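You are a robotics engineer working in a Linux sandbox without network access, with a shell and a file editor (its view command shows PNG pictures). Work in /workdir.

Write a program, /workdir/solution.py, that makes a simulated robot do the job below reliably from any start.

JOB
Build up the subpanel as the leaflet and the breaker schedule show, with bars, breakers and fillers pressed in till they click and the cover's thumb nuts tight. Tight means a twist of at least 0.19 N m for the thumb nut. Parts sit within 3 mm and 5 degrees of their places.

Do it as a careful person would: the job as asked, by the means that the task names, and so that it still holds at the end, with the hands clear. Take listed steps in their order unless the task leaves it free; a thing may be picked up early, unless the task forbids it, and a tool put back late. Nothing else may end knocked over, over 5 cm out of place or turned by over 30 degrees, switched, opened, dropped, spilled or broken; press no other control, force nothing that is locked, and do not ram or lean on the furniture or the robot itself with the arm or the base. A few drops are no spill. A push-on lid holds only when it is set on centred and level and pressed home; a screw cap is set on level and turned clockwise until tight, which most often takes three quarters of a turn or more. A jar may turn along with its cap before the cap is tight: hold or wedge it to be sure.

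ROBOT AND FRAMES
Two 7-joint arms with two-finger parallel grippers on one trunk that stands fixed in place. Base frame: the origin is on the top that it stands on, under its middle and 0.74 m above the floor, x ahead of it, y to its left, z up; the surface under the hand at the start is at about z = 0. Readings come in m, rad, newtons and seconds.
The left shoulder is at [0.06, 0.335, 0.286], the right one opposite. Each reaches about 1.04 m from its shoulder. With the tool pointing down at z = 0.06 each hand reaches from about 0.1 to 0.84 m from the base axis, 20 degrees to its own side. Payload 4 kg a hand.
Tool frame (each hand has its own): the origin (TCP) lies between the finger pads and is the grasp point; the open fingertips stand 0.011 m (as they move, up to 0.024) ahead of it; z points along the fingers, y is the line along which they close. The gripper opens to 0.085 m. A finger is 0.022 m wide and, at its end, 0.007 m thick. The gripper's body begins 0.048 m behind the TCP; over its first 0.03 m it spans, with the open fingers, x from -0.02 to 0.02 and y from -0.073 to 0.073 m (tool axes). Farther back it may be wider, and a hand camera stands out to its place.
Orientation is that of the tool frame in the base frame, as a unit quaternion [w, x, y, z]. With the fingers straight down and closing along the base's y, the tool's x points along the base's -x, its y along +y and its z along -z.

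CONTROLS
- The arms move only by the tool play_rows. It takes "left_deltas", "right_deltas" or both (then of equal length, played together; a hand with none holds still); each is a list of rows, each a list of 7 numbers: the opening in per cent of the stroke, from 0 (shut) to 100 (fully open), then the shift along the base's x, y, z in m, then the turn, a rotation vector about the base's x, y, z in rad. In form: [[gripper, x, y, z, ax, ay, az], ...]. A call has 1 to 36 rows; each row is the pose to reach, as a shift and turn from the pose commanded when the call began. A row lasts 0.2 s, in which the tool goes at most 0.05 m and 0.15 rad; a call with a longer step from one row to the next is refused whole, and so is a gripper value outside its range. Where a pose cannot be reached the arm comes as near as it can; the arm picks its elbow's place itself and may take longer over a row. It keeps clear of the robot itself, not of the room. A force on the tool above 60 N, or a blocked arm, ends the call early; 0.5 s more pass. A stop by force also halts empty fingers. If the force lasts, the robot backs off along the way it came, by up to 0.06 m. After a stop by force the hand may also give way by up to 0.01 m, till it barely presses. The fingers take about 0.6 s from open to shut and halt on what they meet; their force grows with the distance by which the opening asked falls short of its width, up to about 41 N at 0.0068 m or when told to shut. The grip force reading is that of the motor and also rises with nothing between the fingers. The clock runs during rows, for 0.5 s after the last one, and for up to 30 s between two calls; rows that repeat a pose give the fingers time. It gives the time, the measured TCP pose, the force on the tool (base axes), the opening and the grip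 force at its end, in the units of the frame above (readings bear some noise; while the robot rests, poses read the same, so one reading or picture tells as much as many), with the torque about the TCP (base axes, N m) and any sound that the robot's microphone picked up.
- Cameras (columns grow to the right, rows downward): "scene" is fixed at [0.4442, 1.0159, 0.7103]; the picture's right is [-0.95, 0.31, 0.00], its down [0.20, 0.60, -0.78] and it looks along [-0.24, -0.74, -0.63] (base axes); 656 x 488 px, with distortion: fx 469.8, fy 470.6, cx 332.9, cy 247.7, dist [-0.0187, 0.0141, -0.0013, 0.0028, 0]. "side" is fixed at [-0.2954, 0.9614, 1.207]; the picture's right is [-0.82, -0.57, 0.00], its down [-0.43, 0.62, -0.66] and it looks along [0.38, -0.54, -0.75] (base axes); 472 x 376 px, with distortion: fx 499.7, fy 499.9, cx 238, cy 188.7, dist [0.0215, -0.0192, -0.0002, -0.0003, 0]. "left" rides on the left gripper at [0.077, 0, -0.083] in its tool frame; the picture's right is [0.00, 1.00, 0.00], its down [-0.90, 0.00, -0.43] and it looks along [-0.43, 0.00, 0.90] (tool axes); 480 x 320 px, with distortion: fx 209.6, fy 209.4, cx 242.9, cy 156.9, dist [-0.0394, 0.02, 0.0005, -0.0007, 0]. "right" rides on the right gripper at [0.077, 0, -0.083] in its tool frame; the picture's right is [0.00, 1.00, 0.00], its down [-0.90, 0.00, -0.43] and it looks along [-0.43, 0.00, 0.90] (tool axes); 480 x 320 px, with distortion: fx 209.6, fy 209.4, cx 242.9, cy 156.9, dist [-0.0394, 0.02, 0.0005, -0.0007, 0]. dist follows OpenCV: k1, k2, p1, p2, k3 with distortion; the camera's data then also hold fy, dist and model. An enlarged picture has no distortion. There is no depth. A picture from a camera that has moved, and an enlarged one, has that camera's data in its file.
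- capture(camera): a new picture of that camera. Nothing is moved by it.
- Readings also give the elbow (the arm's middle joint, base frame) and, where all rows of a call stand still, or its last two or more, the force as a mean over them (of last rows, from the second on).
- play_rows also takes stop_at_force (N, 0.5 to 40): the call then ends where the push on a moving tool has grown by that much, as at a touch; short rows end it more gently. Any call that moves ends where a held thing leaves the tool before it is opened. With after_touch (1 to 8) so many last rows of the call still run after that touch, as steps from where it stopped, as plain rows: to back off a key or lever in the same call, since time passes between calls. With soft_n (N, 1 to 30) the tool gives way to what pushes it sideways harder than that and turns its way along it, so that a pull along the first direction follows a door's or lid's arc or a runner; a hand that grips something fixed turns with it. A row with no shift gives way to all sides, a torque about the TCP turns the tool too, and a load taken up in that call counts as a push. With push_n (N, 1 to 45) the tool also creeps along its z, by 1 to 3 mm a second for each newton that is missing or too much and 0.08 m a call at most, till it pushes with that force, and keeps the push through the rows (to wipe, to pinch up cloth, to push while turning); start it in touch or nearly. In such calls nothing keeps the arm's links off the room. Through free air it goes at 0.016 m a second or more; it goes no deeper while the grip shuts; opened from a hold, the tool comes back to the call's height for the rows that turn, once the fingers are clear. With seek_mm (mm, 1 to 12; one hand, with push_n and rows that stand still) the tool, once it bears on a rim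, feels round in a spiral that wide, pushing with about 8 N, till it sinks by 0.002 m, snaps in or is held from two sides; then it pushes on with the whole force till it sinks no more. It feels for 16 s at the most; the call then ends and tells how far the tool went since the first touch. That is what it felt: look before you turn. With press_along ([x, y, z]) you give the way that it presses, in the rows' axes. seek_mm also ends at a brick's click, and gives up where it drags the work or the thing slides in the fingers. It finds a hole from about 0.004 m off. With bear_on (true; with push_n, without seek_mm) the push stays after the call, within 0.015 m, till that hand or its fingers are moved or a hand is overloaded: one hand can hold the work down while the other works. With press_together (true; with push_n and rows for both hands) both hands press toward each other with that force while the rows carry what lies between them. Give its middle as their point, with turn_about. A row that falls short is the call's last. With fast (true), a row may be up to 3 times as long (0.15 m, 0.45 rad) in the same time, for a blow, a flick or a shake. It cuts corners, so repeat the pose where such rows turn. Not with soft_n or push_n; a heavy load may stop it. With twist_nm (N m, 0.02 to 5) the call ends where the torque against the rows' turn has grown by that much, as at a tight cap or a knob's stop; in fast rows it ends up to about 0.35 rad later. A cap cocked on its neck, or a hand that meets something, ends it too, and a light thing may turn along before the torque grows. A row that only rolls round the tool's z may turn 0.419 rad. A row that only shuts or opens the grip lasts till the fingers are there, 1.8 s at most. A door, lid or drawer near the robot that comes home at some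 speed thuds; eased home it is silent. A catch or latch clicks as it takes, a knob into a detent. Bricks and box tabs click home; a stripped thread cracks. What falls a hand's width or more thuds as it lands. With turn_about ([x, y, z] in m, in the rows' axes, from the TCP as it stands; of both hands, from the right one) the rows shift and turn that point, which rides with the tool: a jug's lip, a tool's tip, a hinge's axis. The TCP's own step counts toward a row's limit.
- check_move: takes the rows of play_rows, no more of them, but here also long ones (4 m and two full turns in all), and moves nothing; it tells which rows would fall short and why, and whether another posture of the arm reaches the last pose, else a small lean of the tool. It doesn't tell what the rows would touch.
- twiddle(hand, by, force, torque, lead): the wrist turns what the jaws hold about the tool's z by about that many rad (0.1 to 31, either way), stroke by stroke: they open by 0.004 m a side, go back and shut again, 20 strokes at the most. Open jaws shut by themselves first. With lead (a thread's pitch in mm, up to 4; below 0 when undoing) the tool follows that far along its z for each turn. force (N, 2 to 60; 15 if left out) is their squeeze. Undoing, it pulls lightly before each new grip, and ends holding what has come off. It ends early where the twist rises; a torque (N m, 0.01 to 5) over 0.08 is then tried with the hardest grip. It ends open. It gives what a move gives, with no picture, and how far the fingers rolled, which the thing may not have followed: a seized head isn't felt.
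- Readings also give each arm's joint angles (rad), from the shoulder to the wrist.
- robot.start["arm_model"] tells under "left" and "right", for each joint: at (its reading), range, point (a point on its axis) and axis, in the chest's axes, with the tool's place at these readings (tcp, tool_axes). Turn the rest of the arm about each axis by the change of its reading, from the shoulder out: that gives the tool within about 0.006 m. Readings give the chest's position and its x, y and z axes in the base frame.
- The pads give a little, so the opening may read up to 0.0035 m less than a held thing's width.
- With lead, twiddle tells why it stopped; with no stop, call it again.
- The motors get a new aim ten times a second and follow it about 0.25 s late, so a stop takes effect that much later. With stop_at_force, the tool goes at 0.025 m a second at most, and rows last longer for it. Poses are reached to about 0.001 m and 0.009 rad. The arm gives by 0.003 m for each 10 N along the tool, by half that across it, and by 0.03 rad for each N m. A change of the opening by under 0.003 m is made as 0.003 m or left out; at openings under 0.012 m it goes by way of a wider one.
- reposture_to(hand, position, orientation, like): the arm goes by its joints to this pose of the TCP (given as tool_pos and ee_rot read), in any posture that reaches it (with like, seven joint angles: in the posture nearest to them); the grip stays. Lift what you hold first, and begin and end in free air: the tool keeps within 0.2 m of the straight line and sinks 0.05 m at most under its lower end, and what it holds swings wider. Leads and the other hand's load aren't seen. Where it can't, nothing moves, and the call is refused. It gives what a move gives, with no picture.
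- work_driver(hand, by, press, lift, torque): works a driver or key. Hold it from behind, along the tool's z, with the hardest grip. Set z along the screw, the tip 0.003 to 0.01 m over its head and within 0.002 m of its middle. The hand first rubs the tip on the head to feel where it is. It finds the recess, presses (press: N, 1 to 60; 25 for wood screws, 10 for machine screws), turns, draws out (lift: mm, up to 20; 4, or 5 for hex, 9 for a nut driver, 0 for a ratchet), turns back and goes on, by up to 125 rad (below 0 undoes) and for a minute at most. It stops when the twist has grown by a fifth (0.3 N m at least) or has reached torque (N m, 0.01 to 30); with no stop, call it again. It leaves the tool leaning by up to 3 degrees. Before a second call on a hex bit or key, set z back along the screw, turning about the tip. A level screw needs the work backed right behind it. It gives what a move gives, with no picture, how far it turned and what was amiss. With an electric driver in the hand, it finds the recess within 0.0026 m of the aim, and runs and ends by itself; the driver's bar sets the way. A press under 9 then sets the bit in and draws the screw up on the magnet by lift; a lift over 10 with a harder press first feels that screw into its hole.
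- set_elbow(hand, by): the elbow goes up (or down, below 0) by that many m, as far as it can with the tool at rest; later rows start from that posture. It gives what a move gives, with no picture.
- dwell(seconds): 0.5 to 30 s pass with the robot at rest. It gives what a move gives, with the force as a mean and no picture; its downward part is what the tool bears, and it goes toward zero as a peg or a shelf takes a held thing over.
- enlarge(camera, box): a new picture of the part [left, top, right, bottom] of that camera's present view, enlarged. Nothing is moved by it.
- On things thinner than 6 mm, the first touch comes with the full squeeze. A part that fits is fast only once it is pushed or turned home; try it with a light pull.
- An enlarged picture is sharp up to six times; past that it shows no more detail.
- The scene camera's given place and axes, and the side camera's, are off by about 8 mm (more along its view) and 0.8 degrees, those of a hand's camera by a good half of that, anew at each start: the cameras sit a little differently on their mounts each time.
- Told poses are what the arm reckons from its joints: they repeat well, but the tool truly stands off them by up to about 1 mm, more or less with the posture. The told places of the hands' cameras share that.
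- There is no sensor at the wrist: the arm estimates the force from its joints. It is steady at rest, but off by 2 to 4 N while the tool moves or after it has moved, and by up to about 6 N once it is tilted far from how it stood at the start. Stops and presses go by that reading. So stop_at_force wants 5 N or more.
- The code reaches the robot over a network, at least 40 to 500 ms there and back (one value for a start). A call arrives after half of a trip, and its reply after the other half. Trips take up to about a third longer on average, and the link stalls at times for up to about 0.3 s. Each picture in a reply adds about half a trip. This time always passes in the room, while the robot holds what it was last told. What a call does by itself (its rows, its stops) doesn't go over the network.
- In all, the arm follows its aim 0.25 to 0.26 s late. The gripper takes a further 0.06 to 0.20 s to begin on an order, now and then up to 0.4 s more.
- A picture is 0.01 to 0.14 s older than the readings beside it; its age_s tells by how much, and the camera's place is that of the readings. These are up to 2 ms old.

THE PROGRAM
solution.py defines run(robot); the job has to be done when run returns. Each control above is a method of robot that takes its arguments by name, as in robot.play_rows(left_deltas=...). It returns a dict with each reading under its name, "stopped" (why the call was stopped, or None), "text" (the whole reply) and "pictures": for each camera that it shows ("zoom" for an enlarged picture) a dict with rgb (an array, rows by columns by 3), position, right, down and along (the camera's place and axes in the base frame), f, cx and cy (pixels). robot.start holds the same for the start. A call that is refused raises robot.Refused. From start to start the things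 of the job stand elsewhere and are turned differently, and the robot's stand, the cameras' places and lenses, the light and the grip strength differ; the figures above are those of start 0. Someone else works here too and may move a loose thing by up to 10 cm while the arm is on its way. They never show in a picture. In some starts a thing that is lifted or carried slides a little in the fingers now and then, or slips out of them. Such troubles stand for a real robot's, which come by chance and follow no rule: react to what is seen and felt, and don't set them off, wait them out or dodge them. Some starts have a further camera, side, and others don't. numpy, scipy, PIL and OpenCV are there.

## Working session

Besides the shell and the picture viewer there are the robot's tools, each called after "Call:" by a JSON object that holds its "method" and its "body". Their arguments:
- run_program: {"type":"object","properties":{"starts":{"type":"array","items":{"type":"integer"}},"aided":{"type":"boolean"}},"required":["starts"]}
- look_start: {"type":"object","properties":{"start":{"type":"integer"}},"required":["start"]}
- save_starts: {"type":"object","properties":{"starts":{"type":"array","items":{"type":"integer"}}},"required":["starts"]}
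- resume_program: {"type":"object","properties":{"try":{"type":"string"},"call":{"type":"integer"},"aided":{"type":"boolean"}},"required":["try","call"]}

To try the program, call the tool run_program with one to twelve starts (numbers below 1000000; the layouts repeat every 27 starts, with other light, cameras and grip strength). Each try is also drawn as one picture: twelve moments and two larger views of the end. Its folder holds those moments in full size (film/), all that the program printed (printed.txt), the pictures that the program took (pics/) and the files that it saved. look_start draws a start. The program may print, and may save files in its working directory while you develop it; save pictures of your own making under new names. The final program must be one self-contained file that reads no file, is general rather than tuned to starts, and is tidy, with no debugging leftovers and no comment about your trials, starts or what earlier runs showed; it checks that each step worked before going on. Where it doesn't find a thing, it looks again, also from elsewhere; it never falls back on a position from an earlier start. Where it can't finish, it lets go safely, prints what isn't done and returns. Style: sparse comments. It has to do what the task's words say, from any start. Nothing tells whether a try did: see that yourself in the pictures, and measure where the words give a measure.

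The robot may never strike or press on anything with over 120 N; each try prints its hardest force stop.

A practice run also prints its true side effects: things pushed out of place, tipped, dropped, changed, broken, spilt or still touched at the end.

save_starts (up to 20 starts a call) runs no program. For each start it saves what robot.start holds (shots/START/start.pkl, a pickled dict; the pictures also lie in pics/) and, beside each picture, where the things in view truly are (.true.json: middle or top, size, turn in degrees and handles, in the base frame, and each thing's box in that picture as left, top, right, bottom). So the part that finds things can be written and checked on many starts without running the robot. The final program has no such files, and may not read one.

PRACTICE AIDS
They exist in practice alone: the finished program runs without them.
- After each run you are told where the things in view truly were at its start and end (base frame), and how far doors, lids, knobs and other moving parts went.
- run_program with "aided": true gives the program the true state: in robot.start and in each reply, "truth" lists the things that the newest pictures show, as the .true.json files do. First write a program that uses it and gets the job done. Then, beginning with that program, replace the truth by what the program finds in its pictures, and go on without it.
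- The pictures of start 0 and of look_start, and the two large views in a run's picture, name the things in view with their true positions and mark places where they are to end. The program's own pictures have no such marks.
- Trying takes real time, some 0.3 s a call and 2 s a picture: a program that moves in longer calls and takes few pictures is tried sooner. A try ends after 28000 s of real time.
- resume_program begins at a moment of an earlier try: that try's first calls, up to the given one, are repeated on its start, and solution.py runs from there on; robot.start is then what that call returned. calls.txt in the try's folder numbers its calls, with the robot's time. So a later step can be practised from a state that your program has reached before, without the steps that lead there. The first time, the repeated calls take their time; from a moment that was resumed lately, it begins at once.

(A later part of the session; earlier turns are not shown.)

```bash
cd /workdir; cat parts/25_calib* parts/30_table* parts/35_strays*
```

```text
def is_aloft(T):
    """Whether the open hand is clear of the walls and of all that can stand on the table, unseen."""
    points = apply(T, hand_shape(85).corners)
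    x, y, z = points.T
    by_robot = np.hypot(x[:, None] - (0, 0.06, 0.06), y[:, None] - (0, 0.335, -0.335)).min()
    return z.min() > 0.14 and (x < np.where(z > 0.3, 0.58, 0.52)).all() and y.max() < 0.74 and by_robot > 0.11


def orbit(arm, target, tilts, distances, count):
    """Poses for views of target from sides as different as can be."""
    leans = [(0, 0)] + list(itertools.product(np.array(tilts) * DEG, np.arange(0, 360, 30) * DEG))
    options = [viewpoint(target, tool_axes(yaw * DEG, *lean), distance)
               for lean in leans for yaw in range(0, 360, 30) for distance in distances]
    options = [T for T in options if arm.slack(T) > 0.2 and is_aloft(T)]
    chosen = options[:1]
    while options and len(chosen) < count:
        chosen.append(max(options, key=lambda T: min(
            3 * np.linalg.norm(T[:3, 2] - C[:3, 2]) + np.linalg.norm(T[:3, 0] - C[:3, 0]) for C in chosen)))
    return sorted(chosen, key=lambda T: arm.posture(T)[6])


def calibrate(arm, views, box):
    """Sets the error of the arm's camera mount from views of the box, and gives the box's pose."""
    spread = (0.01, 0.01, 0.01, 0.02, 0.02, 0.02)
    for reach in (0.022, 0.006):
        sightings = []
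        for view in views:
            found = box_in(view, box, spread, reach)
            if found.support > 0.55:
                noise = np.linalg.inv(found.information) + np.diag(np.repeat([0.4 * MM, 0.07 * DEG], 3) ** 2)
                sightings.append((view.told, inverse(view.camera) @ found.pose,
                                  np.linalg.cholesky(np.linalg.inv(noise)).T))

        def unpack(x, box=box):
            return pose(turn(x[3:6]), x[:3]), nudged(box, x[6:], box[:3, 3])

        def misfit(x):
            error, place = unpack(x)
            terms = [weight @ step_between(place, told @ error @ seen) for told, seen, weight in sightings]
            return np.concatenate(terms + [x[:6] / np.repeat([0.01, 0.02], 3), x[6:] / spread,
                                           place[:2, 2] / 0.002])

        arm.camera_error, box = unpack(least_squares(misfit, np.zeros(12), x_scale=0.001, loss='soft_l1').x)
    return box
# ---------------------------------------------------------------- the table

class Table:
    """What stands on the table: the box with what is built into it, loose parts and other things."""

    def __init__(self, arms):
        self.box, self.built, self.parts, self.phantoms = pose(p=-Z), BOX, [], []
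        self.field = self.area = self.strange = self.familiar = np.ones(TABLE.shape, bool)
        self.clutter = np.zeros(TABLE.shape, np.float32)
        self.posts = [(arm.shoulder, 0.36) for arm in arms] + [((0, 0), 2)]

    def things(self, without=()):
        return [(self.built, self.box)] + [(part.shape, part.pose) for part in self.parts if part not in without]

    def in_box(self, point, margin=0.0):
        return (np.abs(apply(inverse(self.box), point)[:2]) < BOX.corners.max(0)[:2] + margin).all()

    def forget(self, part):
        self.parts.remove(part)
        if part.score < SURE:
            self.phantoms.append(part)

    def is_credible(self, part):
        return all(np.linalg.norm(part.centre - phantom.centre) > 0.02 for phantom in self.phantoms)

    def map_clutter(self, views, place=None):
        """Heights for whatever is neither wood nor a known thing; cards at the back rise toward the wall."""
        bare, odd = np.zeros((2, 2, *TABLE.shape), np.uint8)
        seen = np.zeros(TABLE.shape, bool)
        for view in views:
            mask = (view.foreground > 0.5).astype(np.float32)
            known = view.silhouette(self.things(), 5)
            mask[known & (mask > 0)] = 0.5
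            for level, height in enumerate((0.01, 0.025)):
                values = view.on_plane(mask, height, np.nan)
                bare[level] += values < 0.25
                odd[level] += values > 0.75
                seen |= np.isfinite(values)
        strange = ((odd > ~self.strange) & (bare == 0)).any(0)
        if place is not None:
            seen &= TABLE.paint([drum(0.2, 0, 1, *place[:2])]) > 0
        self.strange = np.where(seen, strange, self.strange) & (cv2.dilate(footprints(self.things()), disc(5)) == 0)
        clutter = cv2.morphologyEx(self.strange.astype(np.uint8), cv2.MORPH_OPEN, disc(1))
        clutter = cv2.morphologyEx(clutter, cv2.MORPH_CLOSE, disc(9))
        clutter = cv2.morphologyEx(clutter, cv2.MORPH_OPEN, disc(4))
        x = TABLE.low[0] + CELL * np.arange(TABLE.shape[0])[:, None]
        front = np.maximum.accumulate(np.where(clutter, -1, x), 0)
        heights = np.where(front > 0.45, np.clip(1.9 * (x - front), 0.01, 0.28), 0.04) * clutter
        wall = np.maximum(maximum_filter1d(front[-1], 250), 0.66)
        self.clutter = np.where(x > wall, 2, heights).astype(np.float32)

    def unexplained(self, view):
        """Where in the view a fallen part may show: not on wood, and less so on a known part."""
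        loose = [(part.shape, part.pose) for part in self.parts if part.kind != 'cover']
        return (cv2.dilate(view.foreground, disc(4)) * (1 - 0.5 * view.silhouette(loose, 2))).astype(np.float32)

    def mark_out(self):
        """Parts are set down in the field, where the job's things lie, and looked for in the area around it."""
        hull = TABLE.paint([np.vstack([apply(T, shape.corners) for shape, T in self.things()])])
        beyond = CELL * cv2.distanceTransform(1 - hull, cv2.DIST_L2, 5)
        bulky = cv2.morphologyEx((self.clutter > 0).astype(np.uint8), cv2.MORPH_OPEN, np.ones((45, 45)))
        self.field, self.area = beyond < 0.02, (beyond < 0.35) & (cv2.erode(bulky, disc(4)) == 0)
        self.familiar = cv2.dilate(self.strange.astype(np.uint8), disc(5)) > 0

    def oddities(self):
        """Places of unknown things that have turned up since the first survey, the biggest first."""
        new = cv2.morphologyEx((self.strange & self.area & ~self.familiar).astype(np.uint8), cv2.MORPH_OPEN, disc(1))
        _, _, stats, middles = cv2.connectedComponentsWithStats(new)
        return [TABLE.point(*middles[k, ::-1]) for k in np.argsort(-stats[:, 4])[1:] if stats[k, 4] > 20]

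    def surface(self, without=(), box=True):
        things = [(PAN, self.box), *self.things(without)][0 if box else 2:]
        solids = [apply(T, solid) for shape, T in things for solid in shape.solids]
        solids += [drum(0.056, 0, height, *place[:2], sides=16) for place, height in self.posts]
        tops = np.zeros_like(self.clutter)
        for solid in sorted(solids, key=lambda solid: solid[:, 2].max()):
            TABLE.paint([solid], solid[:, 2].max(), tops)
        return tops

    def heights(self, without=(), box=True):
        """What the hands keep above."""
        tops = self.surface(without, box)
        return cv2.dilate(np.maximum(self.clutter, tops + np.float32(3 * MM) * (tops > 0)), disc(2))

    def admits(self, shape, T):
        """Whether the shape at T keeps clear of the box and of what is in it."""
        local = inverse(self.box) @ T
        points = apply(local, shape.points)
        points = points[points[:, 2] < 0.09]
        near = apply(inverse(local), self.built.points[self.built.points[:, 2] > 0.03])
        near = near[np.abs(near[:, :2]).max(1) < 0.06]
        return not (PAN.contains(points).any() or self.built.contains(points).any() or shape.contains(near).any())

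    def spots(self, heights):
        """Places among the job's things, each with the radius of bare wood around it."""
        room = CELL * cv2.distanceTransform((heights == 0).astype(np.uint8), cv2.DIST_L2, 5)
        cells = 12 * np.argwhere(((room > 0.015) & self.field)[::12, ::12])
        return np.array([np.r_[TABLE.point(*cell)[:2], room[tuple(cell)]] for cell in cells]).reshape(-1, 3)


def clearance(heights, shape, T):
    points = apply(T, shape.points)
    return (points[:, 2] - heights[TABLE.cells(points)]).min()
# ---------------------------------------------------------------- parts that have fallen

RANDOM = np.random.default_rng(0)
ASPECTS = unit(RANDOM.normal(size=(400, 3))).astype(np.float32)


@lru_cache(None)
def aspects(kind):
    """For each of the ASPECTS, some of the part's edge points seen from there, their tangents and their weight."""
    shape = SHAPES[kind]
    seen = [shape.visible_edges(shape.centre + 0.3 * direction)[0] for direction in ASPECTS]
    picks = np.array([indices[np.linspace(0, len(indices) - 1, 48).astype(int)] for indices in seen])
    edges = np.concatenate([shape.points[picks] - shape.centre, shape.tangents[picks]], 1)
    return edges.transpose(0, 2, 1).astype(np.float32), np.array([len(indices) for indices in seen])


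def edge_evidence(kind, R, centres, view, slopes):
    """How much of the part's edges the view bears out, for each of many poses."""
    edges, weights = aspects(kind)
    to_camera = inverse(view.camera)
    R, centres = (to_camera[:3, :3] @ R).astype(np.float32), apply(to_camera, centres).astype(np.float32)
    aspect = (np.einsum('nij,ni->nj', R, centres) @ ASPECTS.T).argmin(1)
    points, tangents = np.split(R @ edges[aspect], 2, 2)
    points = points + centres[..., None]
    x, y = (points[:, k] / np.maximum(points[:, 2], 0.005) for k in (0, 1))
    angle = np.arctan2(x * tangents[:, 2] - tangents[:, 0], tangents[:, 1] - y * tangents[:, 2])
    u, v = (np.clip(view.focal * w + middle + 0.5, 0, size - 1).astype(int)
            for w, middle, size in zip((x, y), view.middle, view.size))
    direction = (angle * 8 / np.pi + 16.5).astype(int) % 8
    return slopes.take((direction * view.size[1] + v) * view.size[0] + u).mean(1) * weights[aspect]


def tumbles(kind, count, chance, surface):
    """Random poses, as turns and middles, of a part that has come down where chance is high."""
    shape = SHAPES[kind]
    sides = [resting(kind, up)[:3, :3] for up in ([Z] if kind == 'cover' else (X, Y, Z, Z, -X, -Y, -Z))]
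    leans = RANDOM.normal(size=(count, 3)) * RANDOM.choice([0.02, 0.15, 0.4], (count, 1))
    leans[:, 2] = 0
    R = (Rotation.from_rotvec(leans) * Rotation.from_rotvec(RANDOM.uniform(0, 2 * np.pi, (count, 1)) * Z)).as_matrix()
    R = R @ np.array(sides)[RANDOM.integers(len(sides), size=count)]
    cells = np.argwhere(chance > 0)[RANDOM.choice((chance > 0).sum(), count, p=chance[chance > 0] / chance.sum())]
    centres = np.c_[TABLE.low + CELL * cells, np.zeros(count)]
    points = np.tensordot(RANDOM.permutation(shape.points)[:60] - shape.centre, R, (1, 2)) + centres
    centres[:, 2] = (surface[TABLE.cells(points)] - points[..., 2]).max(0)
    return R, centres


def anneal(kind, views, masks, R, centres):
    """Climbs from the best of many poses to where the views show the part's edges within their masks."""
    shape, tries, middle = SHAPES[kind], 1, centres.mean(0)
    for step, keep in ((4, 1000), (3, 400), (2, 200), (1.3, 80), (0.8, 30), (0.6, 10)):
        scores = np.zeros(len(R))
        for view, mask in zip(views, masks):
            slopes = view.slopes(step * MM * view.focal / np.linalg.norm(view.camera[:3, 3] - middle))
            slopes = np.array([mask * (image - cv2.blur(image, (25, 25)) + 0.9) - 1 for image in slopes])
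            slopes[:, [0, -1]] = slopes[..., [0, -1]] = -0.1
            for k in range(0, len(R), 2000):
                scores[k:k + 2000] += edge_evidence(kind, R[k:k + 2000], centres[k:k + 2000], view, slopes)
        best = scores.reshape(-1, tries).argmax(1) + np.arange(0, len(R), tries)
        best, tries = best[np.argsort(-scores[best])], 20
        axes = R[best, :, 2:] if kind == 'nut' else R[best]
        traits = np.c_[centres[best] / 0.008, axes.reshape(len(best), -1)].round()[:20 * keep]
        best = best[np.sort(np.unique(traits, axis=0, return_index=True)[1])[:keep]]
        moves = RANDOM.normal(size=(len(best), tries, 6)) * step * MM * np.sign(np.arange(tries))[:, None]
        moves = moves.reshape(-1, 6)
        R = Rotation.from_rotvec(1.2 * moves[:, 3:] / shape.radius).as_matrix() @ R[best].repeat(tries, 0)
        centres = centres[best].repeat(tries, 0) + 0.8 * moves[:, :3]
    return [pose(r, centre - r @ shape.centre) for r, centre in zip(R[::tries], centres[::tries])]


def changes(before, after):
    """How surely each pixel has changed since a picture from about the same place."""
    old, new = (cv2.GaussianBlur(view.edge_image[..., :3] / np.float32(FINE), (0, 0), 1) for view in (before, after))
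    corners = apply(after.camera, block((-0.1, 0.1), (-0.1, 0.1), [0.33]))
    matrix = cv2.getPerspectiveTransform(*(view.project(corners).astype(np.float32) for view in (before, after)))
    old = cv2.warpPerspective(old, matrix, after.size, borderMode=cv2.BORDER_REPLICATE)
    new = new * np.median(old / new, axis=(0, 1))
    step = np.maximum(new - cv2.dilate(old, disc(1)), cv2.erode(old, disc(1)) - new).max(2)
    return ramp(cv2.GaussianBlur(np.clip(step, 0, 30), (0, 0), 2), 6, 12)


def find_fallen(name, views, masks, table, area):
    """The part in any pose in the area, from views with masks of where it may show, or None."""
    kind = KINDS[name]
    shape = SHAPES[kind]
    chance = np.max([np.prod([view.on_plane(mask, z, 0.5) for view, mask in zip(views, masks)], 0)
                     for z in np.arange(0.008, 0.1, 0.012)], 0) * area
    if chance.max() < 0.1:
        return None
    surface, fits = table.surface(), []
    R, centres = map(np.concatenate, zip(*(tumbles(kind, 10000, chance.astype(float), surface) for _ in range(12))))
    seats = [table.box @ pose(p=np.array(place) * MM + 0.002 * Z) for step, place in STEPS if step == name]
    for T in anneal(kind, views, masks, R, centres) + [T for T in seats if area[TABLE.cells(T[:3, 3])]]:
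        others = neighbours(shape, T, table.things())
        found = fit(shape, T, views, (0.003,) * 3 + (0.1,) * 3, 0.003, blockers=others)
        points = apply(found.pose, shape.points)
        sunk = [other.contains(apply(inverse(at), points), -MM) & (points[:, 2] > 0.008) for other, at in others]
        sunk.append(points[:, 2] < -0.002)
        allowed = np.prod([sample(mask, view.project(points[view.shows(points)])).mean()
                           for view, mask in zip(views, masks) if view.shows(points).any()])
        shown = np.mean([view.shows(points) for view in views]) > 0.5
        fits.append((found.evidence * allowed * shown * (1 - 4 * np.any(sunk, 0).mean()), found))
    merit, found = best_of(fits)
    return Part(kind, name, found.pose, found.support, fallen=True) if merit > 0 and found.support > 0.45 else None
```

```bash
cd /workdir; cat parts/40_plan* parts/45_steps*
```

```text
# ---------------------------------------------------------------- planning

SLACK, HOVER = 0.1, 0.1
# How much wider than a part the fingers stand to take it and to let it go.
PLAY, RELEASE = 0.009, 0.006
# The tool's pose in the part's frame; a hand that comes askew turns the part by skew as it shuts.
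Grasp = namedtuple('Grasp', 'tool width play skew', defaults=(PLAY, np.eye(4)))
Move = namedtuple('Move', 'arm grasp goal')
# How far the hand may lean, and how far from upright a part may be let go to tip onto its base.
LEAN, TIPPING = 57 * DEG, {'filler': 35 * DEG, 'nut': 25 * DEG}
PAD = block(np.arange(-10, 11, 2.5), [0], np.arange(-29, 0, 2.5)) * MM
AROUND = [heading(angle * DEG) for angle in range(0, 180, 30)]

# Closing axis, width and middle (mm) of the ways to hold a part for moving it.
ON_BREAKER = [(Y, 76, (0, 0, 28)), (Y, 40, (0, 0, 59)), (Z, 45, (0, 34, 22.5)), (Z, 45, (0, -34, 22.5)),
              (Z, 60, (0, 18, 30)), (Z, 60, (0, -18, 30))]
PINCHES = {'single': ON_BREAKER + [(X, 24.8, (0, 0, 30))],
           'double': ON_BREAKER + [(X, 50.2, (0, 0, 30))],
           'bar': [(Z, 24, (0, y, 12)) for y in (0, -24, 24)] + [(X, 14, (0, 0, 9))],
           'entry': [(Y, 13.2, (0, 0, 19)), (X, 38, (0, 0, 19))],
           'filler': [(Y, 30, (0, 0, 19)), (X, 8, (0, 0, 19)), (Y, 47.6, (0, 0, 7)), (X, 24.6, (0, 0, 7))],
           'nut': [(closing, 25.6, (0, 0, 12)) for closing in AROUND],
           'cover': []}

# Closing axes, width, fingertip places (mm) and leans (degrees) of the ways to hold a part for seating it.
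SEAT_HOLDS = {'single': ([Y], 40, [(0, 0, 45.5)], (0, 12, 24, 36)),
              'double': ([Y], 40, [(0, 0, 45.5)], (0, 12, 24, 36)),
              'bar': ([X], 8, [(0, 24, 16.4), (0, -24, 16.4)], (0, 10, 20)),
              'entry': ([Y], 13.2, [(0, 0, 14)], (0, 12, 24)),
              'filler': ([Y], 30, [(0, 0, 9.2)], (0, 12, 24, 36)),
              'cover': ([X, Y], 24, [(0, 0, 7)], (0, 12, 24)),
              'nut': (AROUND, 25.6, [(0, 0, 5)], (0, 8, 11))}
# The same for pressing on the parts that click; on a breaker the fingers stand astride the toggle.
PRESSES = {'single': ([Y], 18, [(0, 0, 60.5)], (0, 12, 24, 36), 10),
           'double': ([Y], 18, [(0, 0, 60.5)], (0, 12, 24, 36), 10),
           'bar': ([Y], 0, [(0, 0, 24)], (0, 12, 24)),
           'filler': ([X, Y], 0, [(0, 0, 23.5)], (0, 12, 24, 36))}


def grasp_at(closing, approach, tip, width):
    return Grasp(pose(frame(closing, approach), tip - tip_reach(width) * approach), width)


def grasps_from_above(closings, width, tips, leans, edge=0):
    """With edge, leaning fingers stand so much aside that their lower edge comes over the place."""
    for closing, tip, lean, s in itertools.product(closings, tips, {*leans, *(-lean for lean in leans)}, (1, -1)):
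        lift = 11 * np.sin(abs(lean) * DEG) + min(2, abs(lean) / 9)
        tip = tip + lift * Z - edge * np.sign(lean) * np.cross(closing, Z)
        yield grasp_at(s * closing, turn(lean * DEG * closing) @ -Z, tip * MM, width * MM)


def loose_grasps(kind, T, bold):
    """Holds of a part as it lies, with the fingers leaning; bold ones also come off centre or askew."""
    up, lowest = T[2, :3], apply(T, SHAPES[kind].corners)[:, 2].min()
    floor = 0.003 if lowest < 0.002 else lowest + 0.0045
    shifts = list(itertools.product((0, 0.007, -0.007), (0, 0.004, 0.009))) if bold else [(0, 0)]
    twists = np.array([(0, 0), (22, 0), (-22, 0), (0, 16), (0, -16)][:1 + 4 * bold]) * DEG
    leans = np.array([0, 20, -20, 35, -35, 45, -45, 55, -55][:5 if bold else 9]) * DEG
    for closing, width, middle in PINCHES[kind]:
        if abs(closing @ up) < (0.7 if bold else 0.35):
            down = unit(closing * (closing @ up) - up)
            across = np.cross(closing, down)
            for (aside, lift), twist, lean, s in itertools.product(shifts, twists, leans, (1, -1)):
                approach = turn(lean * closing) @ down
                tip = np.array(middle) * MM + aside * across + 0.006 * approach
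                play = 0.02 if twist.any() else PLAY
                skew = turn(twist @ (down, across))
                tilt = abs(skew @ closing @ up) * (width * MM + play + 0.014) / 2
                tip += up * (lift + max(0, floor + tilt + 0.011 * abs(np.sin(lean)) - apply(T, tip)[2]))
                yield grasp_at(s * closing, approach, tip, width * MM)._replace(play=play,
                                                                                skew=pose(skew, tip - skew @ tip))


def touches_on_top(kind, T):
    """Ways to rest the shut fingertips, or an edge of them, on top of a part that lies on the table."""
    shape = SHAPES[kind]
    corners = apply(T, shape.corners)
    spots = apply(T, shape.centre + np.outer((0, 0.6, -0.6), Y) * shape.corners[:, 1].max())
    spots[:, 2] = corners[:, 2].max() - MM
    tilts = () if kind in TIPPING else (15 * DEG, 30 * DEG)
    if corners[:, 2].min() < MM and spots[0, 2] < 0.06:
        for spot, yaw, (tilt, side) in itertools.product(
                spots[shape.contains(apply(inverse(T), spots))], np.arange(0, 360, 30) * DEG,
                [(0, 0), *itertools.product(tilts, np.arange(0, 360, 90) * DEG)]):
            R = tool_axes(yaw, tilt, yaw + side)
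            edge = np.array([0.011 * np.cos(side), -0.007 * np.sin(side), 0]) * (tilt > 0)
            yield Grasp(inverse(T) @ pose(R, spot - R @ (edge + tip_reach(0) * Z)), 0, 0)


def hand_on(width, play):
    return hand_shape(round(min(STROKE, width + play) / MM))


def is_sound(kind, grasp, up):
    """Whether the open hand comes down over the part untouched, and both pads then bear on it."""
    shape, pads = SHAPES[kind], [PAD + (0, s * (grasp.width / 2 - MM), tip_reach(grasp.width)) for s in (-1, 1)]
    if min(shape.contains(apply(grasp.tool, pad)).sum() for pad in pads) < (3 if kind in TIPPING else 7):
        return False
    hand, tool = hand_on(grasp.width, grasp.play), grasp.skew @ grasp.tool
    return not (shape.hides(apply(tool, hand.points[hand.points[:, 2] > -0.06]), 10 * up, MM).any()
                or hand.hides(apply(inverse(tool), shape.points), -10 * up @ tool[:3, :3], MM).any())


def sides_up(kind, toward):
    """The directions that may point up as the part is set down, the nearest to toward first."""
    ups = {tuple(rest.up * (x, y, 1)) for rest in USUAL_RESTS + ODD_RESTS if rest.kind == kind
           for x in (1, -1) for y in (1, -1)}
    return sorted(np.array(sorted(ups)), key=lambda up: -up @ toward)


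def settled(kind, T):
    """The pose in which a part comes to rest that is let go at T, just over the table."""
    shape, up = SHAPES[kind], T[:3, :3] @ sides_up(kind, T[2, :3])[0]
    T = nudged(T, np.r_[0, 0, 0, np.cross(up, Z) / np.sinc(np.arccos(min(1, up[2])) / np.pi)], apply(T, shape.centre))
    return shifted(T, -apply(T, shape.corners)[:, 2].min() * Z)


def best_of(options):
    """The option that begins with the greatest ease."""
    return max(options, key=lambda option: option[0], default=None)


def ranked(options):
    return sorted((option for option in options if option[0] > 0), key=lambda option: -option[0])


class Planner:
    """Finds the next move that brings a part toward its seat, as if the parts in without were gone."""

    def __init__(self, cell, part, seat=np.eye(4), without=()):
        self.table, self.arms, self.barred = cell.table, cell.arms, cell.barred
        self.kind, self.seat, self.meetings = part.kind, cell.table.box @ seat, {}
        self.heights, self.around = (self.table.heights([part, *without], box) for box in (True, False))

    @cached_property
    def seatings(self):
        return self.ways_in(SEAT_HOLDS[self.kind])

    def ways_in(self, holds):
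        """The handiest Moves that end with the part in its seat; a hand leans only where it has to."""
        angles = {'cover': [0], 'nut': range(0, 360, 30)}.get(self.kind, [0, 180])
        goals = [self.seat @ pose(turn(angle * DEG * Z)) for angle in angles]
        ways = []
        for arm, grasp in itertools.product(self.arms, grasps_from_above(*holds)):
            rolls = self.kind == 'nut' and grasp.tool[2, 2] < -0.999
            wound = (goal for goal in goals if not rolls or arm.posture(goal @ grasp.tool)[6] < -1.9)
            for ease, goal in ranked((self.ease(arm, goal, grasp, self.around), goal) for goal in wound):
                if self.table.admits(hand_on(grasp.width, RELEASE), goal @ grasp.tool):
                    straightness = grasp.tool[2, 2] ** (200 if self.kind == 'nut' else 6)
                    ways.append((min(ease, 0.5) * straightness, Move(arm, grasp, goal)))
                    break
        return [way for way in ways if way[0] > 0.7 * best_of(ways)[0]]

    def ease(self, arm, T, grasp, heights=None):
        """Above 0 where the arm can come down to this hold of the part at T; the more the better."""
        tool, heights = T @ grasp.tool, self.heights if heights is None else heights
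        slack = arm.slack(tool) if -tool[2, 2] > np.cos(LEAN) else 0
        if slack > SLACK:
            slack = min(slack, arm.slack(shifted(tool, HOVER * Z)) + 0.05)
        if slack <= SLACK or clearance(heights, hand_on(grasp.width, grasp.play), tool) < MM:
            return 0
        if any(arm is other and np.abs(step_between(tool, pose) * (5, 5, 5, 1, 1, 1)).max() < 0.15
               for other, pose in self.barred):
            return 0
        return min(slack, 0.45) + 0.2 * (clearance(heights, hand_on(grasp.width, 0.024), tool) > 0)

    def snug_ease(self, arm, T, grasp):
        """The same for a hand that may also reach into the narrows of the box."""
        ease = self.ease(arm, T, grasp)
        if not ease and self.table.in_box(T[:3, 3], 0.05):
            ease = 0.5 * self.ease(arm, T, grasp, self.around)
            return ease and ease * self.table.admits(hand_on(grasp.width, grasp.play), T @ grasp.tool)
        return ease

    def direct(self, T):
        """The best way from T straight into the seat, with its ease."""
        judge = self.snug_ease if self.table.in_box(T[:3, 3]) else self.ease
        options = ranked((judge(move.arm, T, move.grasp), ease, move) for ease, move in self.seatings
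                         if T[2, 2] > 0.97 or T[2, 2] > 0.8 and is_sound(self.kind, move.grasp, T[2, :3]))
        best = max(options, key=lambda option: option[0] + 4 * option[1], default=None)
        return best and best[::2]

    def holds(self, T, bold=False):
        """The sound holds of the part at T, the handiest and nearest to its middle first."""
        shape, options = SHAPES[self.kind], []
        for arm, grasp in itertools.product(self.arms, loose_grasps(self.kind, T, bold)):
            ease = (self.snug_ease if bold else self.ease)(arm, T @ grasp.skew, grasp)
            lever = np.linalg.norm(apply(inverse(grasp.tool), shape.centre)[0])
            options.append((ease * (1 - 6 * lever) * (0.6 if grasp.play > PLAY else 1), arm, grasp))
        return (option for option in ranked(options) if is_sound(self.kind, option[2], T[2, :3]))

    @cached_property
    def spots(self):
        return self.table.spots(self.heights)

    def can_land(self, grasp, up):
        return -grasp.tool[:3, 2] @ up > np.cos(LEAN + TIPPING.get(self.kind, 0) * (up[2] == 1))

    def landings(self, arm, grasp, up, near):
        """Poses at which the arm can let go of the part so that it rests with up upward, the handiest first."""
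        if not self.can_land(grasp, up):
            return
        excess = np.arccos(min(1, -grasp.tool[:3, 2] @ up)) - LEAN
        if excess > 0:
            up = turn((excess + 2 * DEG) * unit(np.cross(grasp.tool[:3, 2], up))) @ up
        T = resting(self.kind, up)
        flat, hand = apply(T, SHAPES[self.kind].corners), apply(T @ grasp.tool, hand_on(grasp.width, 0).corners)
        lift = np.clip(1.5 * MM - hand[:, 2].min(), 0, 0.007 * (self.kind in TIPPING)) * Z
        spots = self.spots[self.spots[:, 2] > np.hypot(flat[:, 0], flat[:, 1]).max() + 0.002]
        reach = np.linalg.norm(spots[:, :2] - arm.shoulder[:2], axis=1)
        costs = (0.3 * np.linalg.norm(spots[:, :2] - near[:2], axis=1) + np.maximum(np.abs(reach - 0.42), 0.1)
                 - 2 * np.minimum(spots[:, 2], 0.07))
        chosen = []
        for spot in spots[np.argsort(costs)] * (1, 1, 0):
            if len(chosen) < 30 and all(np.linalg.norm(spot - other) > 0.05 for other in chosen):
                chosen.append(spot)
                poses = [pose(turn(yaw * DEG * Z), spot + lift) @ T for yaw in range(0, 360, 30)]
                yield from ranked((self.ease(arm, goal, grasp), goal) for goal in poses)

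    def set_upright(self, arm, grasp, near, tries=90):
        """Where to stand the held part so that it can go into its seat from there."""
        options = []
        for ease, T in itertools.islice(self.landings(arm, grasp, Z, near), tries):
            onward = self.direct(settled(self.kind, T))
            if onward:
                options.append((min(ease, onward[0]), T))
                if options[-1][0] > 0.5:
                    break
        return best_of(options)

    def by_table(self, T, tries=8):
        options = []
        for ease, arm, grasp in itertools.islice((hold for hold in self.holds(T) if self.can_land(hold[2], Z)), tries):
            landing = self.set_upright(arm, grasp, self.table.box[:3, 3], 12 * tries)
            if landing:
                options.append((min(ease, landing[0]) + 0.3 * min(-grasp.tool[2, 2], -(T @ grasp.tool)[2, 2]),
                                Move(arm, grasp, landing[1])))
                if options[-1][0] > 0.7:
                    break
        return best_of(options)

    def meeting(self, arm, grasp):
        """Where a bar held on its side is passed to the other hand: (ease, its pose, the other's hold)."""
        key = arm, (grasp.tool.round(3) + 0).tobytes()
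        if key not in self.meetings:
            other, end = self.arms[arm is self.arms[0]], np.sign(grasp.tool[1, 3])
            theirs = next(hold for hold in grasps_from_above(*SEAT_HOLDS['bar'][:3], [0])
                          if hold.tool[1, 3] * end < 0 > hold.tool[1, 0] * end)
            options = []
            for x, y, yaw in itertools.product((0.24, 0.3, 0.36), np.linspace(-0.15, 0.15, 7), range(0, 360, 15)):
                T = shifted(resting('bar', unit(Z - np.sign(grasp.tool[0, 2]) * X), (x, y), yaw * DEG), 0.13 * Z)
                if (T @ grasp.tool)[1, 2] * arm.side < -0.45:
                    slack = min(arm.slack(T @ grasp.tool), other.slack(T @ theirs.tool))
                    over_box = self.table.in_box(T[:3, 3], 0.04)
                    options.append((min(slack, 0.45) - 0.1 * over_box - 0.1 * abs(y), T, theirs))
            self.meetings[key] = best_of(options)
        return self.meetings[key]

    def by_hand(self, T):
        """A bar is taken by one end, with the camera and any lean toward that end, and passed on."""
        options = []
        for ease, arm, grasp in self.holds(T) if self.kind == 'bar' else []:
            camera, _, approach, place = grasp.tool[1]
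            if abs(grasp.tool[0, 2]) > 0.8 and camera * place > 0.01 and approach * place < 1e-4:
                meeting = self.meeting(arm, grasp)[0]
                if meeting > SLACK:
                    options.append((min(ease, meeting + 0.2) - 0.2 * abs(approach), Move(arm, grasp, None)))
        return best_of(options)

    def after_pass(self, arm, grasp):
        for _, move in self.seatings:
            if move.arm is arm and np.allclose(move.grasp.tool, grasp.tool):
                return 'seat', move
        landing = self.set_upright(arm, grasp, self.table.box[:3, 3])
        if landing is None:
            raise Trouble('there is no room to stand the bar')
        return 'set down', Move(arm, grasp, landing[1])

    def onward(self, T, tries=8):
        for action, way in (('seat', self.direct), ('pass', self.by_hand),
                            ('set down', lambda T: self.by_table(T, tries))):
            option = way(T)
            if option:
                return action, option[1]

    def set_aside(self, T, suits, bold=False):
        """A Move that lays the part elsewhere at a pose that suits, if need be on another side."""
        for up, holds in zip(sides_up(self.kind, T[2, :3]), itertools.tee(self.holds(T, bold), 3)):
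            for _, arm, grasp in itertools.islice((hold for hold in holds if self.can_land(hold[2], up)), 8):
                for ease, goal in itertools.islice(self.landings(arm, grasp, up, self.table.box[:3, 3]), 0, 150, 3):
                    if ease > 0.3 and suits(settled(self.kind, goal)):
                        return 'set down', Move(arm, grasp, goal)

    def drag_out(self, T):
        """A Move that draws the part along the table, under the shut fingertips, to where it can be held."""
        points = apply(T, SHAPES[self.kind].points)
        touches = ranked((self.ease(arm, T, grasp) * (0.5 - (T @ grasp.tool)[2, 2]), arm, grasp)
                         for arm, grasp in itertools.product(self.arms, touches_on_top(self.kind, T)))[:12]
        for distance, angle in itertools.product((0.03, 0.06, 0.09, 0.12), range(0, 360, 15)):
            shifts = np.linspace(0, distance * heading(angle * DEG), 7)
            snags = [(self.heights[TABLE.cells(points + shift)] > points[:, 2] + MM).sum() for shift in shifts]
            if touches and max(snags) == snags[0] and not snags[-1]:
                ease, arm, grasp = best_of((min(self.ease(arm, shifted(T, shift), grasp) for shift in shifts[2::2])
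                                            * ease, arm, grasp) for ease, arm, grasp in touches)
                if ease and next(self.holds(shifted(T, shifts[-1])), [0])[0] > 0.5:
                    return 'drag', Move(arm, grasp, shifted(T, shifts[-1]))

    def next_move(self, T):
        """What to do with the part at T, and the Move; None where there is no way."""
        def suits(goal):
            return self.onward(goal, 2)

        if self.seatings:
            return self.onward(T) or self.set_aside(T, suits) or self.drag_out(T) or self.set_aside(T, suits, True)
def slot(number):
    return (number - 2.5) * PITCH


# The leaflet's steps with the schedule: each part and its place (mm) in the box. The box's x runs
# along the rows from the left, its y toward the notches at the back.
STEPS = [('cable entry', (-NOTCH, 103.45, 27)), ('cable entry', (NOTCH, 103.45, 27)),
         ('neutral bar', (-HOLDER, 0, 3)), ('ground bar', (HOLDER, 0, 3)),
         ('60 A breaker', (slot(0.5), ROW, 15)), ('15 A breaker', (slot(2), ROW, 15)),
         ('20 A breaker', (slot(3), ROW, 15)), ('10 A breaker', (slot(4), ROW, 15)),
         ('20 A breaker', (slot(1), -ROW, 15)), ('30 A breaker', (slot(2.5), -ROW, 15)),
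         ('15 A breaker', (slot(4), -ROW, 15)), ('20 A breaker', (slot(5), -ROW, 15)),
         ('cover', (0, 0, RIM)),
         ('filler', (slot(5), ROW, 58.2)), ('filler', (slot(0), -ROW, 58.2)),
         ('thumb nut', (-STUD, 0, 64)), ('thumb nut', (STUD, 0, 64))]
```

```bash
cd /workdir; cat parts/50_hands* parts/60_work*
```

```text
# ---------------------------------------------------------------- moving about and looking

BOX_SEEN = (0.002, 0.002, 0.001, 0.002, 0.002, 0.005)
BOX_LOST = (0.01, 0.01, 0.002, 0.002, 0.002, 0.05)


class Cell:
    """Both arms at the table."""

    def __init__(self, robot):
        readings, self.sounds = dict(robot.start), Counter()
        self.arms = [Arm(robot, name, readings, self.sounds) for name in ('left', 'right')]
        self.table = Table(self.arms)
        self.needed = Counter(name for name, _ in STEPS)
        self.barred, self.latched, self.backdrops = [], [], {}

    def other(self, arm):
        return self.arms[arm is self.arms[0]]

    def move(self, arm, path, pace=0.045, **options):
        start = arm.tool[:3, 3]
        reply = arm.follow(path, pace, **options)
        if arm.load and arm.opening < arm.load.width - 0.0045:
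            name, arm.load, back = arm.load.part.name, None, start - arm.tool[:3, 3]
            raise Trouble(f'the {name} slipped out of the fingers',
                          arm.tool[:3, 3] + back * 0.1 / max(0.15, np.linalg.norm(back)))
        if reply['stopped'] and not options.keys() & {'stop_at_force', 'push_n', 'twist_nm'}:
            raise Trouble(f'the {arm.name} arm was stopped: {reply["stopped"]}', arm.tool[:3, 3])
        return reply

    def lowest_gap(self, arm, path, heights):
        hand = hand_shape(round(arm.grip / MM) if arm.load is None else round(arm.load.width / MM))
        bodies = [(hand, np.eye(4))] + ([(arm.load.part.shape, arm.load.pose)] if arm.load else [])
        return min(clearance(heights, shape, T @ place) for T in path for shape, place in bodies)

    def off_posts(self, T):
        """T, moved as far from the arms' posts as the hand needs to go up or down beside them."""
        for post in (arm.shoulder for arm in self.arms):
            gap = np.hypot(*(apply(T, hand_shape(40).points) - post)[:, :2].T).min()
            T = shifted(T, max(0, 0.1 - gap) * unit((T[:3, 3] - post) * (1, 1, 0)))
        return T

    def route(self, arm, goal):
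        """Up, across above all that stands in the way, and down to goal."""
        start, end = self.off_posts(arm.tool), self.off_posts(goal)
        heights, swing = cv2.dilate(self.table.heights(), disc(4)), np.mean([arm.posture(T)[0] for T in (start, end)])
        for detour, rise in itertools.product((None, 0.4, 0.3), np.arange(0, 0.21, 0.03)):
            level = min(start[2, 3], end[2, 3]) + rise
            stops = [raised(start, level), raised(end, level)]
            if detour:
                stops.insert(1, pose(tool_axes(swing + np.pi), arm.shoulder * (1, 1, 0) + detour * heading(swing)
                                     + max(level, 0.2) * Z))
            if self.lowest_gap(arm, stops[:1] + arm.arc(stops), heights) > 0.012:
                break
        else:
            stops = [raised(start, 0.25), raised(end, 0.25)]
        return [start, stops[0], *arm.arc(stops), end, goal]

    def untwist(self, arm, goal):
        """Goes to goal by the joints, high up."""
        start, end = self.off_posts(arm.tool), self.off_posts(goal)
        self.move(arm, [start, raised(start, 0.24)])
        arm.reposture(raised(end, 0.24))
        self.move(arm, [end, goal])

    def travel(self, arm, goal, alone=True):
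        if alone:
            self.park(self.other(arm))
        if arm.is_twisted():
            self.untwist(arm, goal)
        else:
            self.move(arm, self.route(arm, goal))
        if arm.is_twisted() or not arm.is_at(goal):
            self.untwist(arm, goal)
        return arm.is_at(goal)

    def park(self, arm):
        if not arm.parked:
            place = arm.shoulder * (1, 1, 0) + 0.33 * heading(arm.side * 80 * DEG) + 0.3 * Z
            poses = [pose(tool_axes(yaw * DEG), place) for yaw in range(0, 360, 30)]
            roll = np.clip(arm.posture(arm.tool)[6], -1.5, 1.5)
            self.travel(arm, min(poses, key=lambda T: abs(arm.posture(T)[6] - roll)), alone=False)
            arm.parked = True

    def view_from(self, arm, T):
        """The wide view from T, or None where the arm does not get there."""
        try:
            if self.travel(arm, T):
                if arm.grip < STROKE:
                    arm.set_grip(STROKE)
                return arm.picture()
        except Trouble as trouble:
            print('Trouble:', trouble)

    def look(self, arm, target, yaw, distance=0.42, lean=0.75):
        """A wide view of target with the camera on the side yaw, or None where the arm cannot take one."""
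        for tilt in np.arange(0, lean, 8 * DEG):
            poses = [viewpoint(target, tool_axes(yaw, tilt, toward * DEG), distance) for toward in range(0, 360, 30)]
            poses = [T for T in poses if arm.slack(T) > 0.2 and np.hypot(*(T[:3, 3] - arm.shoulder)[:2]) > 0.24]
            for T in sorted(poses, key=lambda T: -arm.slack(T)):
                if is_aloft(T):
                    return self.view_from(arm, T)

    def survey(self, number):
        """Views of the whole table, each arm its own side up to the table's end; each number gives other ones."""
        views, twist = [], number * 40 * DEG
        for arm, ys in zip(self.arms, (np.arange(0, 0.7, 0.2), np.arange(-0.2, -1.1, -0.2))):
            own, covered = [], []
            for y in ys - arm.side * 0.1 * (number % 2):
                own.append(self.look(arm, np.array([0.11, y, 0]), twist - arm.side * 90 * DEG))
                covered.append(y)
                if own[-1]:
                    arm.wood = wood_tone(own[-1:]) if arm.wood is None else arm.wood
                    beyond = np.array([(x, y + arm.side * 0.1, 0) for x in np.linspace(0, 0.3, 30)])
                    if sample(own[-1].foreground, own[-1].project(beyond)).mean() > 0.95:
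                        break
            own += [self.look(arm, np.array([0.46, y, 0]), twist + arm.side * 90 * DEG) for y in covered[::-1]]
            own = [view for view in own if view]
            arm.wood = wood_tone(own)
            views += own
        return views

    def get_bearings(self):
        for arm in self.arms:
            x, _, z = arm.tool[:3, 3]
            arm.follow([shifted(arm.tool, (min(0, 0.43 - x), 0, 0.33 - z))])
        views = self.survey(0) + self.survey(1)
        box = find_box(views)
        if box is None:
            views += self.survey(2)
            box = find_box(views)
        if box is None:
            raise Trouble('the box was not found')
        self.table.box, shots = box, []
        for arm in self.arms[::-1]:
            poses = orbit(arm, apply(box, BOX.centre), (18, 32, 46), (0.31, 0.4), 6)
            shots += filter(None, [self.view_from(arm, T) for T in poses])
            arm.box = calibrate(arm, [view for view in shots if view.arm is arm], box)
        way_round = max((np.eye(4), pose(turn(np.pi * Z))), key=lambda T: sum(
            fit(BOX, view.arm.box @ T, [view], BOX_SEEN, 0.002).evidence for view in shots))
        for arm in self.arms:
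            arm.box = arm.box @ way_round
        self.table.box = min(self.arms, key=lambda arm: np.linalg.norm(arm.shoulder - arm.box[:3, 3])).box
        self.table.parts = find_parts(views, USUAL_RESTS, self.table.area, self.table.things(), self.needed,
                                      self.table.is_credible)
        self.table.map_clutter(views)
        self.table.mark_out()
        for part in self.table.parts:
            if part.kind == 'cover':
                self.remember('cover', part.shape, part.pose)

    def missing(self):
        return self.needed - Counter(part.name for part in self.table.parts)

    def take_stock(self, views, place=None):
        """Brings the table up to date where the views show it; views of one place count only for clear cases."""
        table = self.table
        for part in list(table.parts):
            if not part.fallen and any(view.shows(apply(part.pose, part.shape.corners), 20).all() for view in views):
                seen = confirm(part.kind, part.pose, views, table.things([part]), part.name)
                if seen.score < min(part.score, SURE) - 0.3:
                    table.parts.remove(part)
        table.parts += find_parts(views, USUAL_RESTS + ODD_RESTS, table.area, table.things(), self.missing(),
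                                  lambda part: place is None and table.is_credible(part), 10 if place is None else 1)
        table.map_clutter(views, place)

    def arm_for(self, place):
        return min(self.arms, key=lambda arm: abs(np.linalg.norm((place - arm.shoulder)[:2]) - 0.35))

    def look_around(self, place):
        """Looks at a place from several sides, till no part is missing."""
        place, views = np.r_[np.clip(place[0], 0.08, 0.5), place[1], 0], []
        for yaws in ((-90, 90), (0, 180)):
            views += filter(None, [self.look(self.arm_for(place), place, yaw * DEG) for yaw in yaws])
            if views:
                self.take_stock(views, place)
                if not self.missing():
                    break

    def remember(self, name, shape, T):
        """Takes the picture against which a part that falls into the box or onto the cover will show."""
        self.backdrops.pop(name, None)
        for arm, yaw in itertools.product(sorted(self.arms, key=lambda arm: arm.parked), (np.pi, 0, np.pi / 2)):
            view = self.look(arm, apply(T, shape.centre), yaw, 0.36, 0.2)
            if view:
                self.backdrops[name] = view, (shape, T)
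                break

    def search_on(self, name):
        """Looks for missing parts where the box or the cover has changed."""
        before, thing = self.backdrops.get(name, (None, None))
        view = before and self.view_from(before.arm, before.tool)
        if view:
            changed = changes(before, view) * view.silhouette([thing], 15) * (self.table.unexplained(view) > 0.55)
            if changed.sum() > 60:
                mask = cv2.dilate(cv2.morphologyEx(changed, cv2.MORPH_CLOSE, disc(15)), disc(8))
                height = apply(thing[1], thing[0].centre)[2]
                density = cv2.GaussianBlur(view.on_plane(changed, height, 0), (0, 0), 12)
                place = TABLE.point(*np.argwhere(density > 0.5 * density.max()).mean(0)) + height * Z
                self.search(before.arm, place, 0.05, [view], [mask])

    def search_oddities(self):
        for place in self.table.oddities()[:3]:
            self.search(self.arm_for(place), place, 0.04)

    def search(self, arm, place, margin, views=(), masks=()):
        """Looks for missing parts in any pose within margin of place; into the box only with a mask for it."""
        table = self.table
        for name in self.missing():
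            shape = SHAPES[KINDS[name]]
            area = TABLE.paint([drum(margin + shape.radius, 0, 1, *place[:2])]) & table.area
            area[cv2.erode(table.familiar.astype(np.uint8), disc(6)) > 0] = 0
            if not masks:
                TABLE.paint([apply(table.box, BOX.corners)], 0, area)
            shots = [arm.close_up(shape, pose(p=place - shape.centre), margin)
                     for T in orbit(arm, place, (14, 26), (0.28, 0.34), 5) if self.travel(arm, T)]
            part = shots and find_fallen(name, [*views, *shots], [*masks, *map(table.unexplained, shots)], table, area)
            if part:
                table.parts.append(part)
                table.map_clutter(shots, place)
# ---------------------------------------------------------------- handling parts

# A held part: its pose in the tool's frame as last seen and as it was taken, and where it lay.
Load = namedtuple('Load', 'part pose taken width origin')
GRIPPED = (0.0008, 0.0006, 0.0008, 0.004, 0.008, 0.015)
FALLEN = (0.002, 0.002, 0.001, 0.02, 0.02, 0.03)
SLIDES = [pose(p=by * MM) for by in (*np.outer((0, 3, 4.5, 6, 7.5, 9, 10.5, 12), Z), *np.outer((-4, -2, 2, 4), X))]
PIVOTS = [nudged(np.eye(4), np.r_[0, 0, 0, angle * DEG * Y], 0.018 * Z) for angle in range(-15, 16, 5)]
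BACK = pose(p=-0.08 * Z)
# With this axis upright, a part looks much the same from afar when turned over about its y.
LOOKS_ALIKE = {'entry': Z, 'nut': Z, 'bar': X}


class Handler(Cell):
    """Picking parts up, setting them down and passing them on."""

    def reach(self, arm, T, height=HOVER):
        """Goes to that height over T, in a posture from which the arm can come down to it."""
        if not (self.travel(arm, shifted(T, height * Z)) and arm.can_follow([T])):
            self.barred.append((arm, T))
            raise Trouble(f'a pose is out of the {arm.name} arm\'s reach')

    def feel(self, arm, path, pace=0.005):
        """Follows the path slowly; tells whether it got to the end without a touch."""
        return not self.move(arm, path, pace, stop_at_force=10)['stopped']

    def rise(self, arm, by=HOVER):
        self.move(arm, [shifted(arm.tool, by * Z)], 0.025)

    def sight(self, arm, part):
        """Takes a close look at the part, which may also tell its rating or which end is which."""
        shape, others = part.shape, self.table.things([part])
        view, blockers = arm.close_up(shape, part.pose, 0.02), neighbours(shape, part.pose, others)
        spread, reach = (FALLEN, 0.003) if part.fallen else (on_table(part.kind, part.pose), 0.014)
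        found = first = refit(shape, part.pose, view, spread, spread, reach, blockers)
        if part.kind in LOOKS_ALIKE and abs(part.pose[2, :3] @ LOOKS_ALIKE[part.kind]) > 0.9:
            flipped = nudged(part.pose, np.r_[0, 0, 0, np.pi * part.pose[:3, 1]], part.centre)
            found = likeliest(found, refit(shape, flipped, view, spread, spread, reach, blockers))
        if part.fallen:
            seen, least = Part(part.kind, part.name, found.pose, found.support), min(0.6 * part.score, 0.4)
        else:
            name = None if part.kind in BREAKERS and part.pose[2, 2] > 0.97 else part.name
            seen, least = confirm(part.kind, found.pose, [view], others, name), LIKELY
        if seen.score < least:
            self.table.forget(part)
            raise Trouble(f'the {part.name} is not where it was', part.centre)
        mistaken = seen.name != part.name or found is not first
        part.name, part.pose, part.score = seen.name, seen.pose, max(part.score, seen.score)
        if mistaken:
            raise Trouble('it is not as it seemed from afar')

    def close(self, arm, part, grasp, origin):
        """Shuts the fingers, which centres the part between them; tells whether they hold it."""
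        off = inverse(part.pose @ grasp.skew @ grasp.tool) @ arm.tool
        held = inverse(grasp.tool @ pose(turn(turn_of(off[:3, :3]) * Y), off[:3, 3] * (1, 0, 1)))
        opening = arm.grip
        arm.set_grip(0)
        if -0.0045 < arm.opening - grasp.width < (0.006 if part.fallen else 0.002):
            arm.load = Load(part, held, held, max(grasp.width, arm.opening - MM), origin)
        else:
            arm.set_grip(opening)
        return arm.load is not None

    def let_go(self, arm):
        load, arm.load = arm.load, None
        arm.set_grip(load.width + RELEASE)

    def pick(self, arm, part, grasp):
        arm.grip = min(STROKE, grasp.width + grasp.play)
        self.reach(arm, part.pose @ grasp.skew @ grasp.tool)
        self.sight(arm, part)
        tool = part.pose @ grasp.skew @ grasp.tool
        self.move(arm, [shifted(tool, HOVER * Z), shifted(tool, 0.07 * Z)], 0.02)
        if not (self.feel(arm, [tool]) and self.close(arm, part, grasp, None if part.fallen else part.pose)):
            self.barred.append((arm, tool))
            self.table.parts.remove(part)
            self.rise(arm)
            raise Trouble(f'the fingers missed the {part.name}', part.centre)
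        self.table.parts.remove(part)
        points = apply(inverse(self.table.box) @ part.pose, part.shape.points)
        if self.table.built.hides(points[points[:, 2] > part.centre[2]], 10 * Z, 2 * MM).any():
            outward = unit((part.centre - self.table.box[:3, 3]) * (1, 1, 0))
            self.feel(arm, [shifted(arm.tool, (-0.012 if self.table.in_box(part.centre) else 0.01) * outward + MM * Z)])
        self.rise(arm)

    def drag(self, arm, part, grasp, goal):
        arm.grip, shift = 0, goal[:3, 3] - part.pose[:3, 3]
        self.reach(arm, part.pose @ grasp.tool)
        self.sight(arm, part)
        tool = part.pose @ grasp.tool
        self.barred.append((arm, tool))
        self.move(arm, [shifted(tool, HOVER * Z), shifted(tool, 0.07 * Z)], 0.02)
        if self.feel(arm, [shifted(tool, 0.004 * Z)]):
            self.feel(arm, [tool], 0.002)
            self.move(arm, [shifted(arm.tool, shift)], 0.004, push_n=10, press_along=[0, 0, -1])
            part.pose, part.score, part.fallen = shifted(part.pose, shift), SURE, False
        self.rise(arm)

    def look_at_load(self, arm):
        """Finds how the part sits in the fingers, where it may have slid or swung; tells whether it was made out."""
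        load, tool = arm.load, arm.tool
        view = arm.close_up(load.part.shape, tool @ load.pose, 0.012)
        down = unit(-tool[2, :3] * (1, 0, 1))
        usual = [load.pose] + [change @ load.taken for change in SLIDES + PIVOTS * (load.part.kind == 'bar')]
        rare = (shifted(pivot, depth * MM * down) @ load.taken for pivot in PIVOTS for depth in np.arange(0, 14, 1.5))
        for poses, least in ((usual, 0.4), (rare, 0.55)):
            found = likeliest(*(fit(load.part.shape, tool @ T, [view], GRIPPED, 0.0025, tool[:3, :3]) for T in poses))
            if found.support > least:
                arm.load = load._replace(pose=inverse(tool) @ found.pose)
                return True
        return False

    def set_down(self, arm, goal):
        part = arm.load.part
        self.reach(arm, goal @ inverse(arm.load.pose))
        leeway = 0.007 if self.look_at_load(arm) else 0.022
        tool = goal @ inverse(arm.load.pose)
        self.move(arm, [shifted(tool, HOVER * Z), shifted(tool, 0.07 * Z)], 0.02)
        if self.feel(arm, [shifted(tool, 0.003 * Z)]):
            self.feel(arm, [shifted(tool, -0.5 * MM * Z)], 0.002)
        if arm.tool[2, 3] > tool[2, 3] + leeway:
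            TABLE.paint([apply(goal, part.shape.corners)], 0.04, self.table.clutter)
            arm.load = arm.load._replace(origin=None)
            self.rise(arm)
            raise Trouble(f'something is in the way of the {part.name}', goal[:3, 3])
        self.let_go(arm)
        part.pose, part.score, part.fallen = settled(part.kind, goal), SURE, False
        self.table.parts.append(part)
        self.rise(arm)

    def hand_over(self, giver, meeting, grasp):
        taker, part = self.other(giver), giver.load.part
        self.reach(giver, meeting @ inverse(giver.load.pose), 0)
        self.look_at_load(giver)
        part.pose = giver.tool @ giver.load.pose
        taker.grip = grasp.width + 0.016
        if not self.travel(taker, part.pose @ grasp.tool @ BACK, alone=False):
            raise Trouble('the hands cannot meet')
        view = taker.close_up(part.shape, part.pose, 0.012)
        blockers = [(finger_shape(round(giver.opening / MM)), giver.tool)]
        part.pose = search_fit(part.shape, part.pose, view, (0.002,) * 3 + (0.01,) * 3, 0.008, blockers).pose
        tool = part.pose @ grasp.tool
        self.move(taker, [tool @ BACK, tool @ pose(p=-0.025 * Z)], 0.02)
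        taken = self.feel(taker, [tool]) and self.close(taker, part, grasp, None)
        if taken:
            self.let_go(giver)
        empty = giver if taken else taker
        self.move(empty, [empty.tool @ BACK], 0.02)
        self.park(empty)
        if not taken:
            raise Trouble(f'the other hand missed the {part.name}')

    def put_down(self, arm):
        """Frees the hand: the part goes back to where it lay, or else to a free place."""
        part, held, _, width, goal = arm.load
        if goal is None:
            up = sides_up(part.kind, -held[2, :3])[0]
            landings = Planner(self, part).landings(arm, Grasp(inverse(held), width), up, arm.tool[:3, 3])
            goal = next(landings, (0, None))[1]
        if goal is None:
            raise Trouble(f'there is no room to put the {part.name} down')
        arm.load = arm.load._replace(origin=None)
        self.set_down(arm, goal)
```

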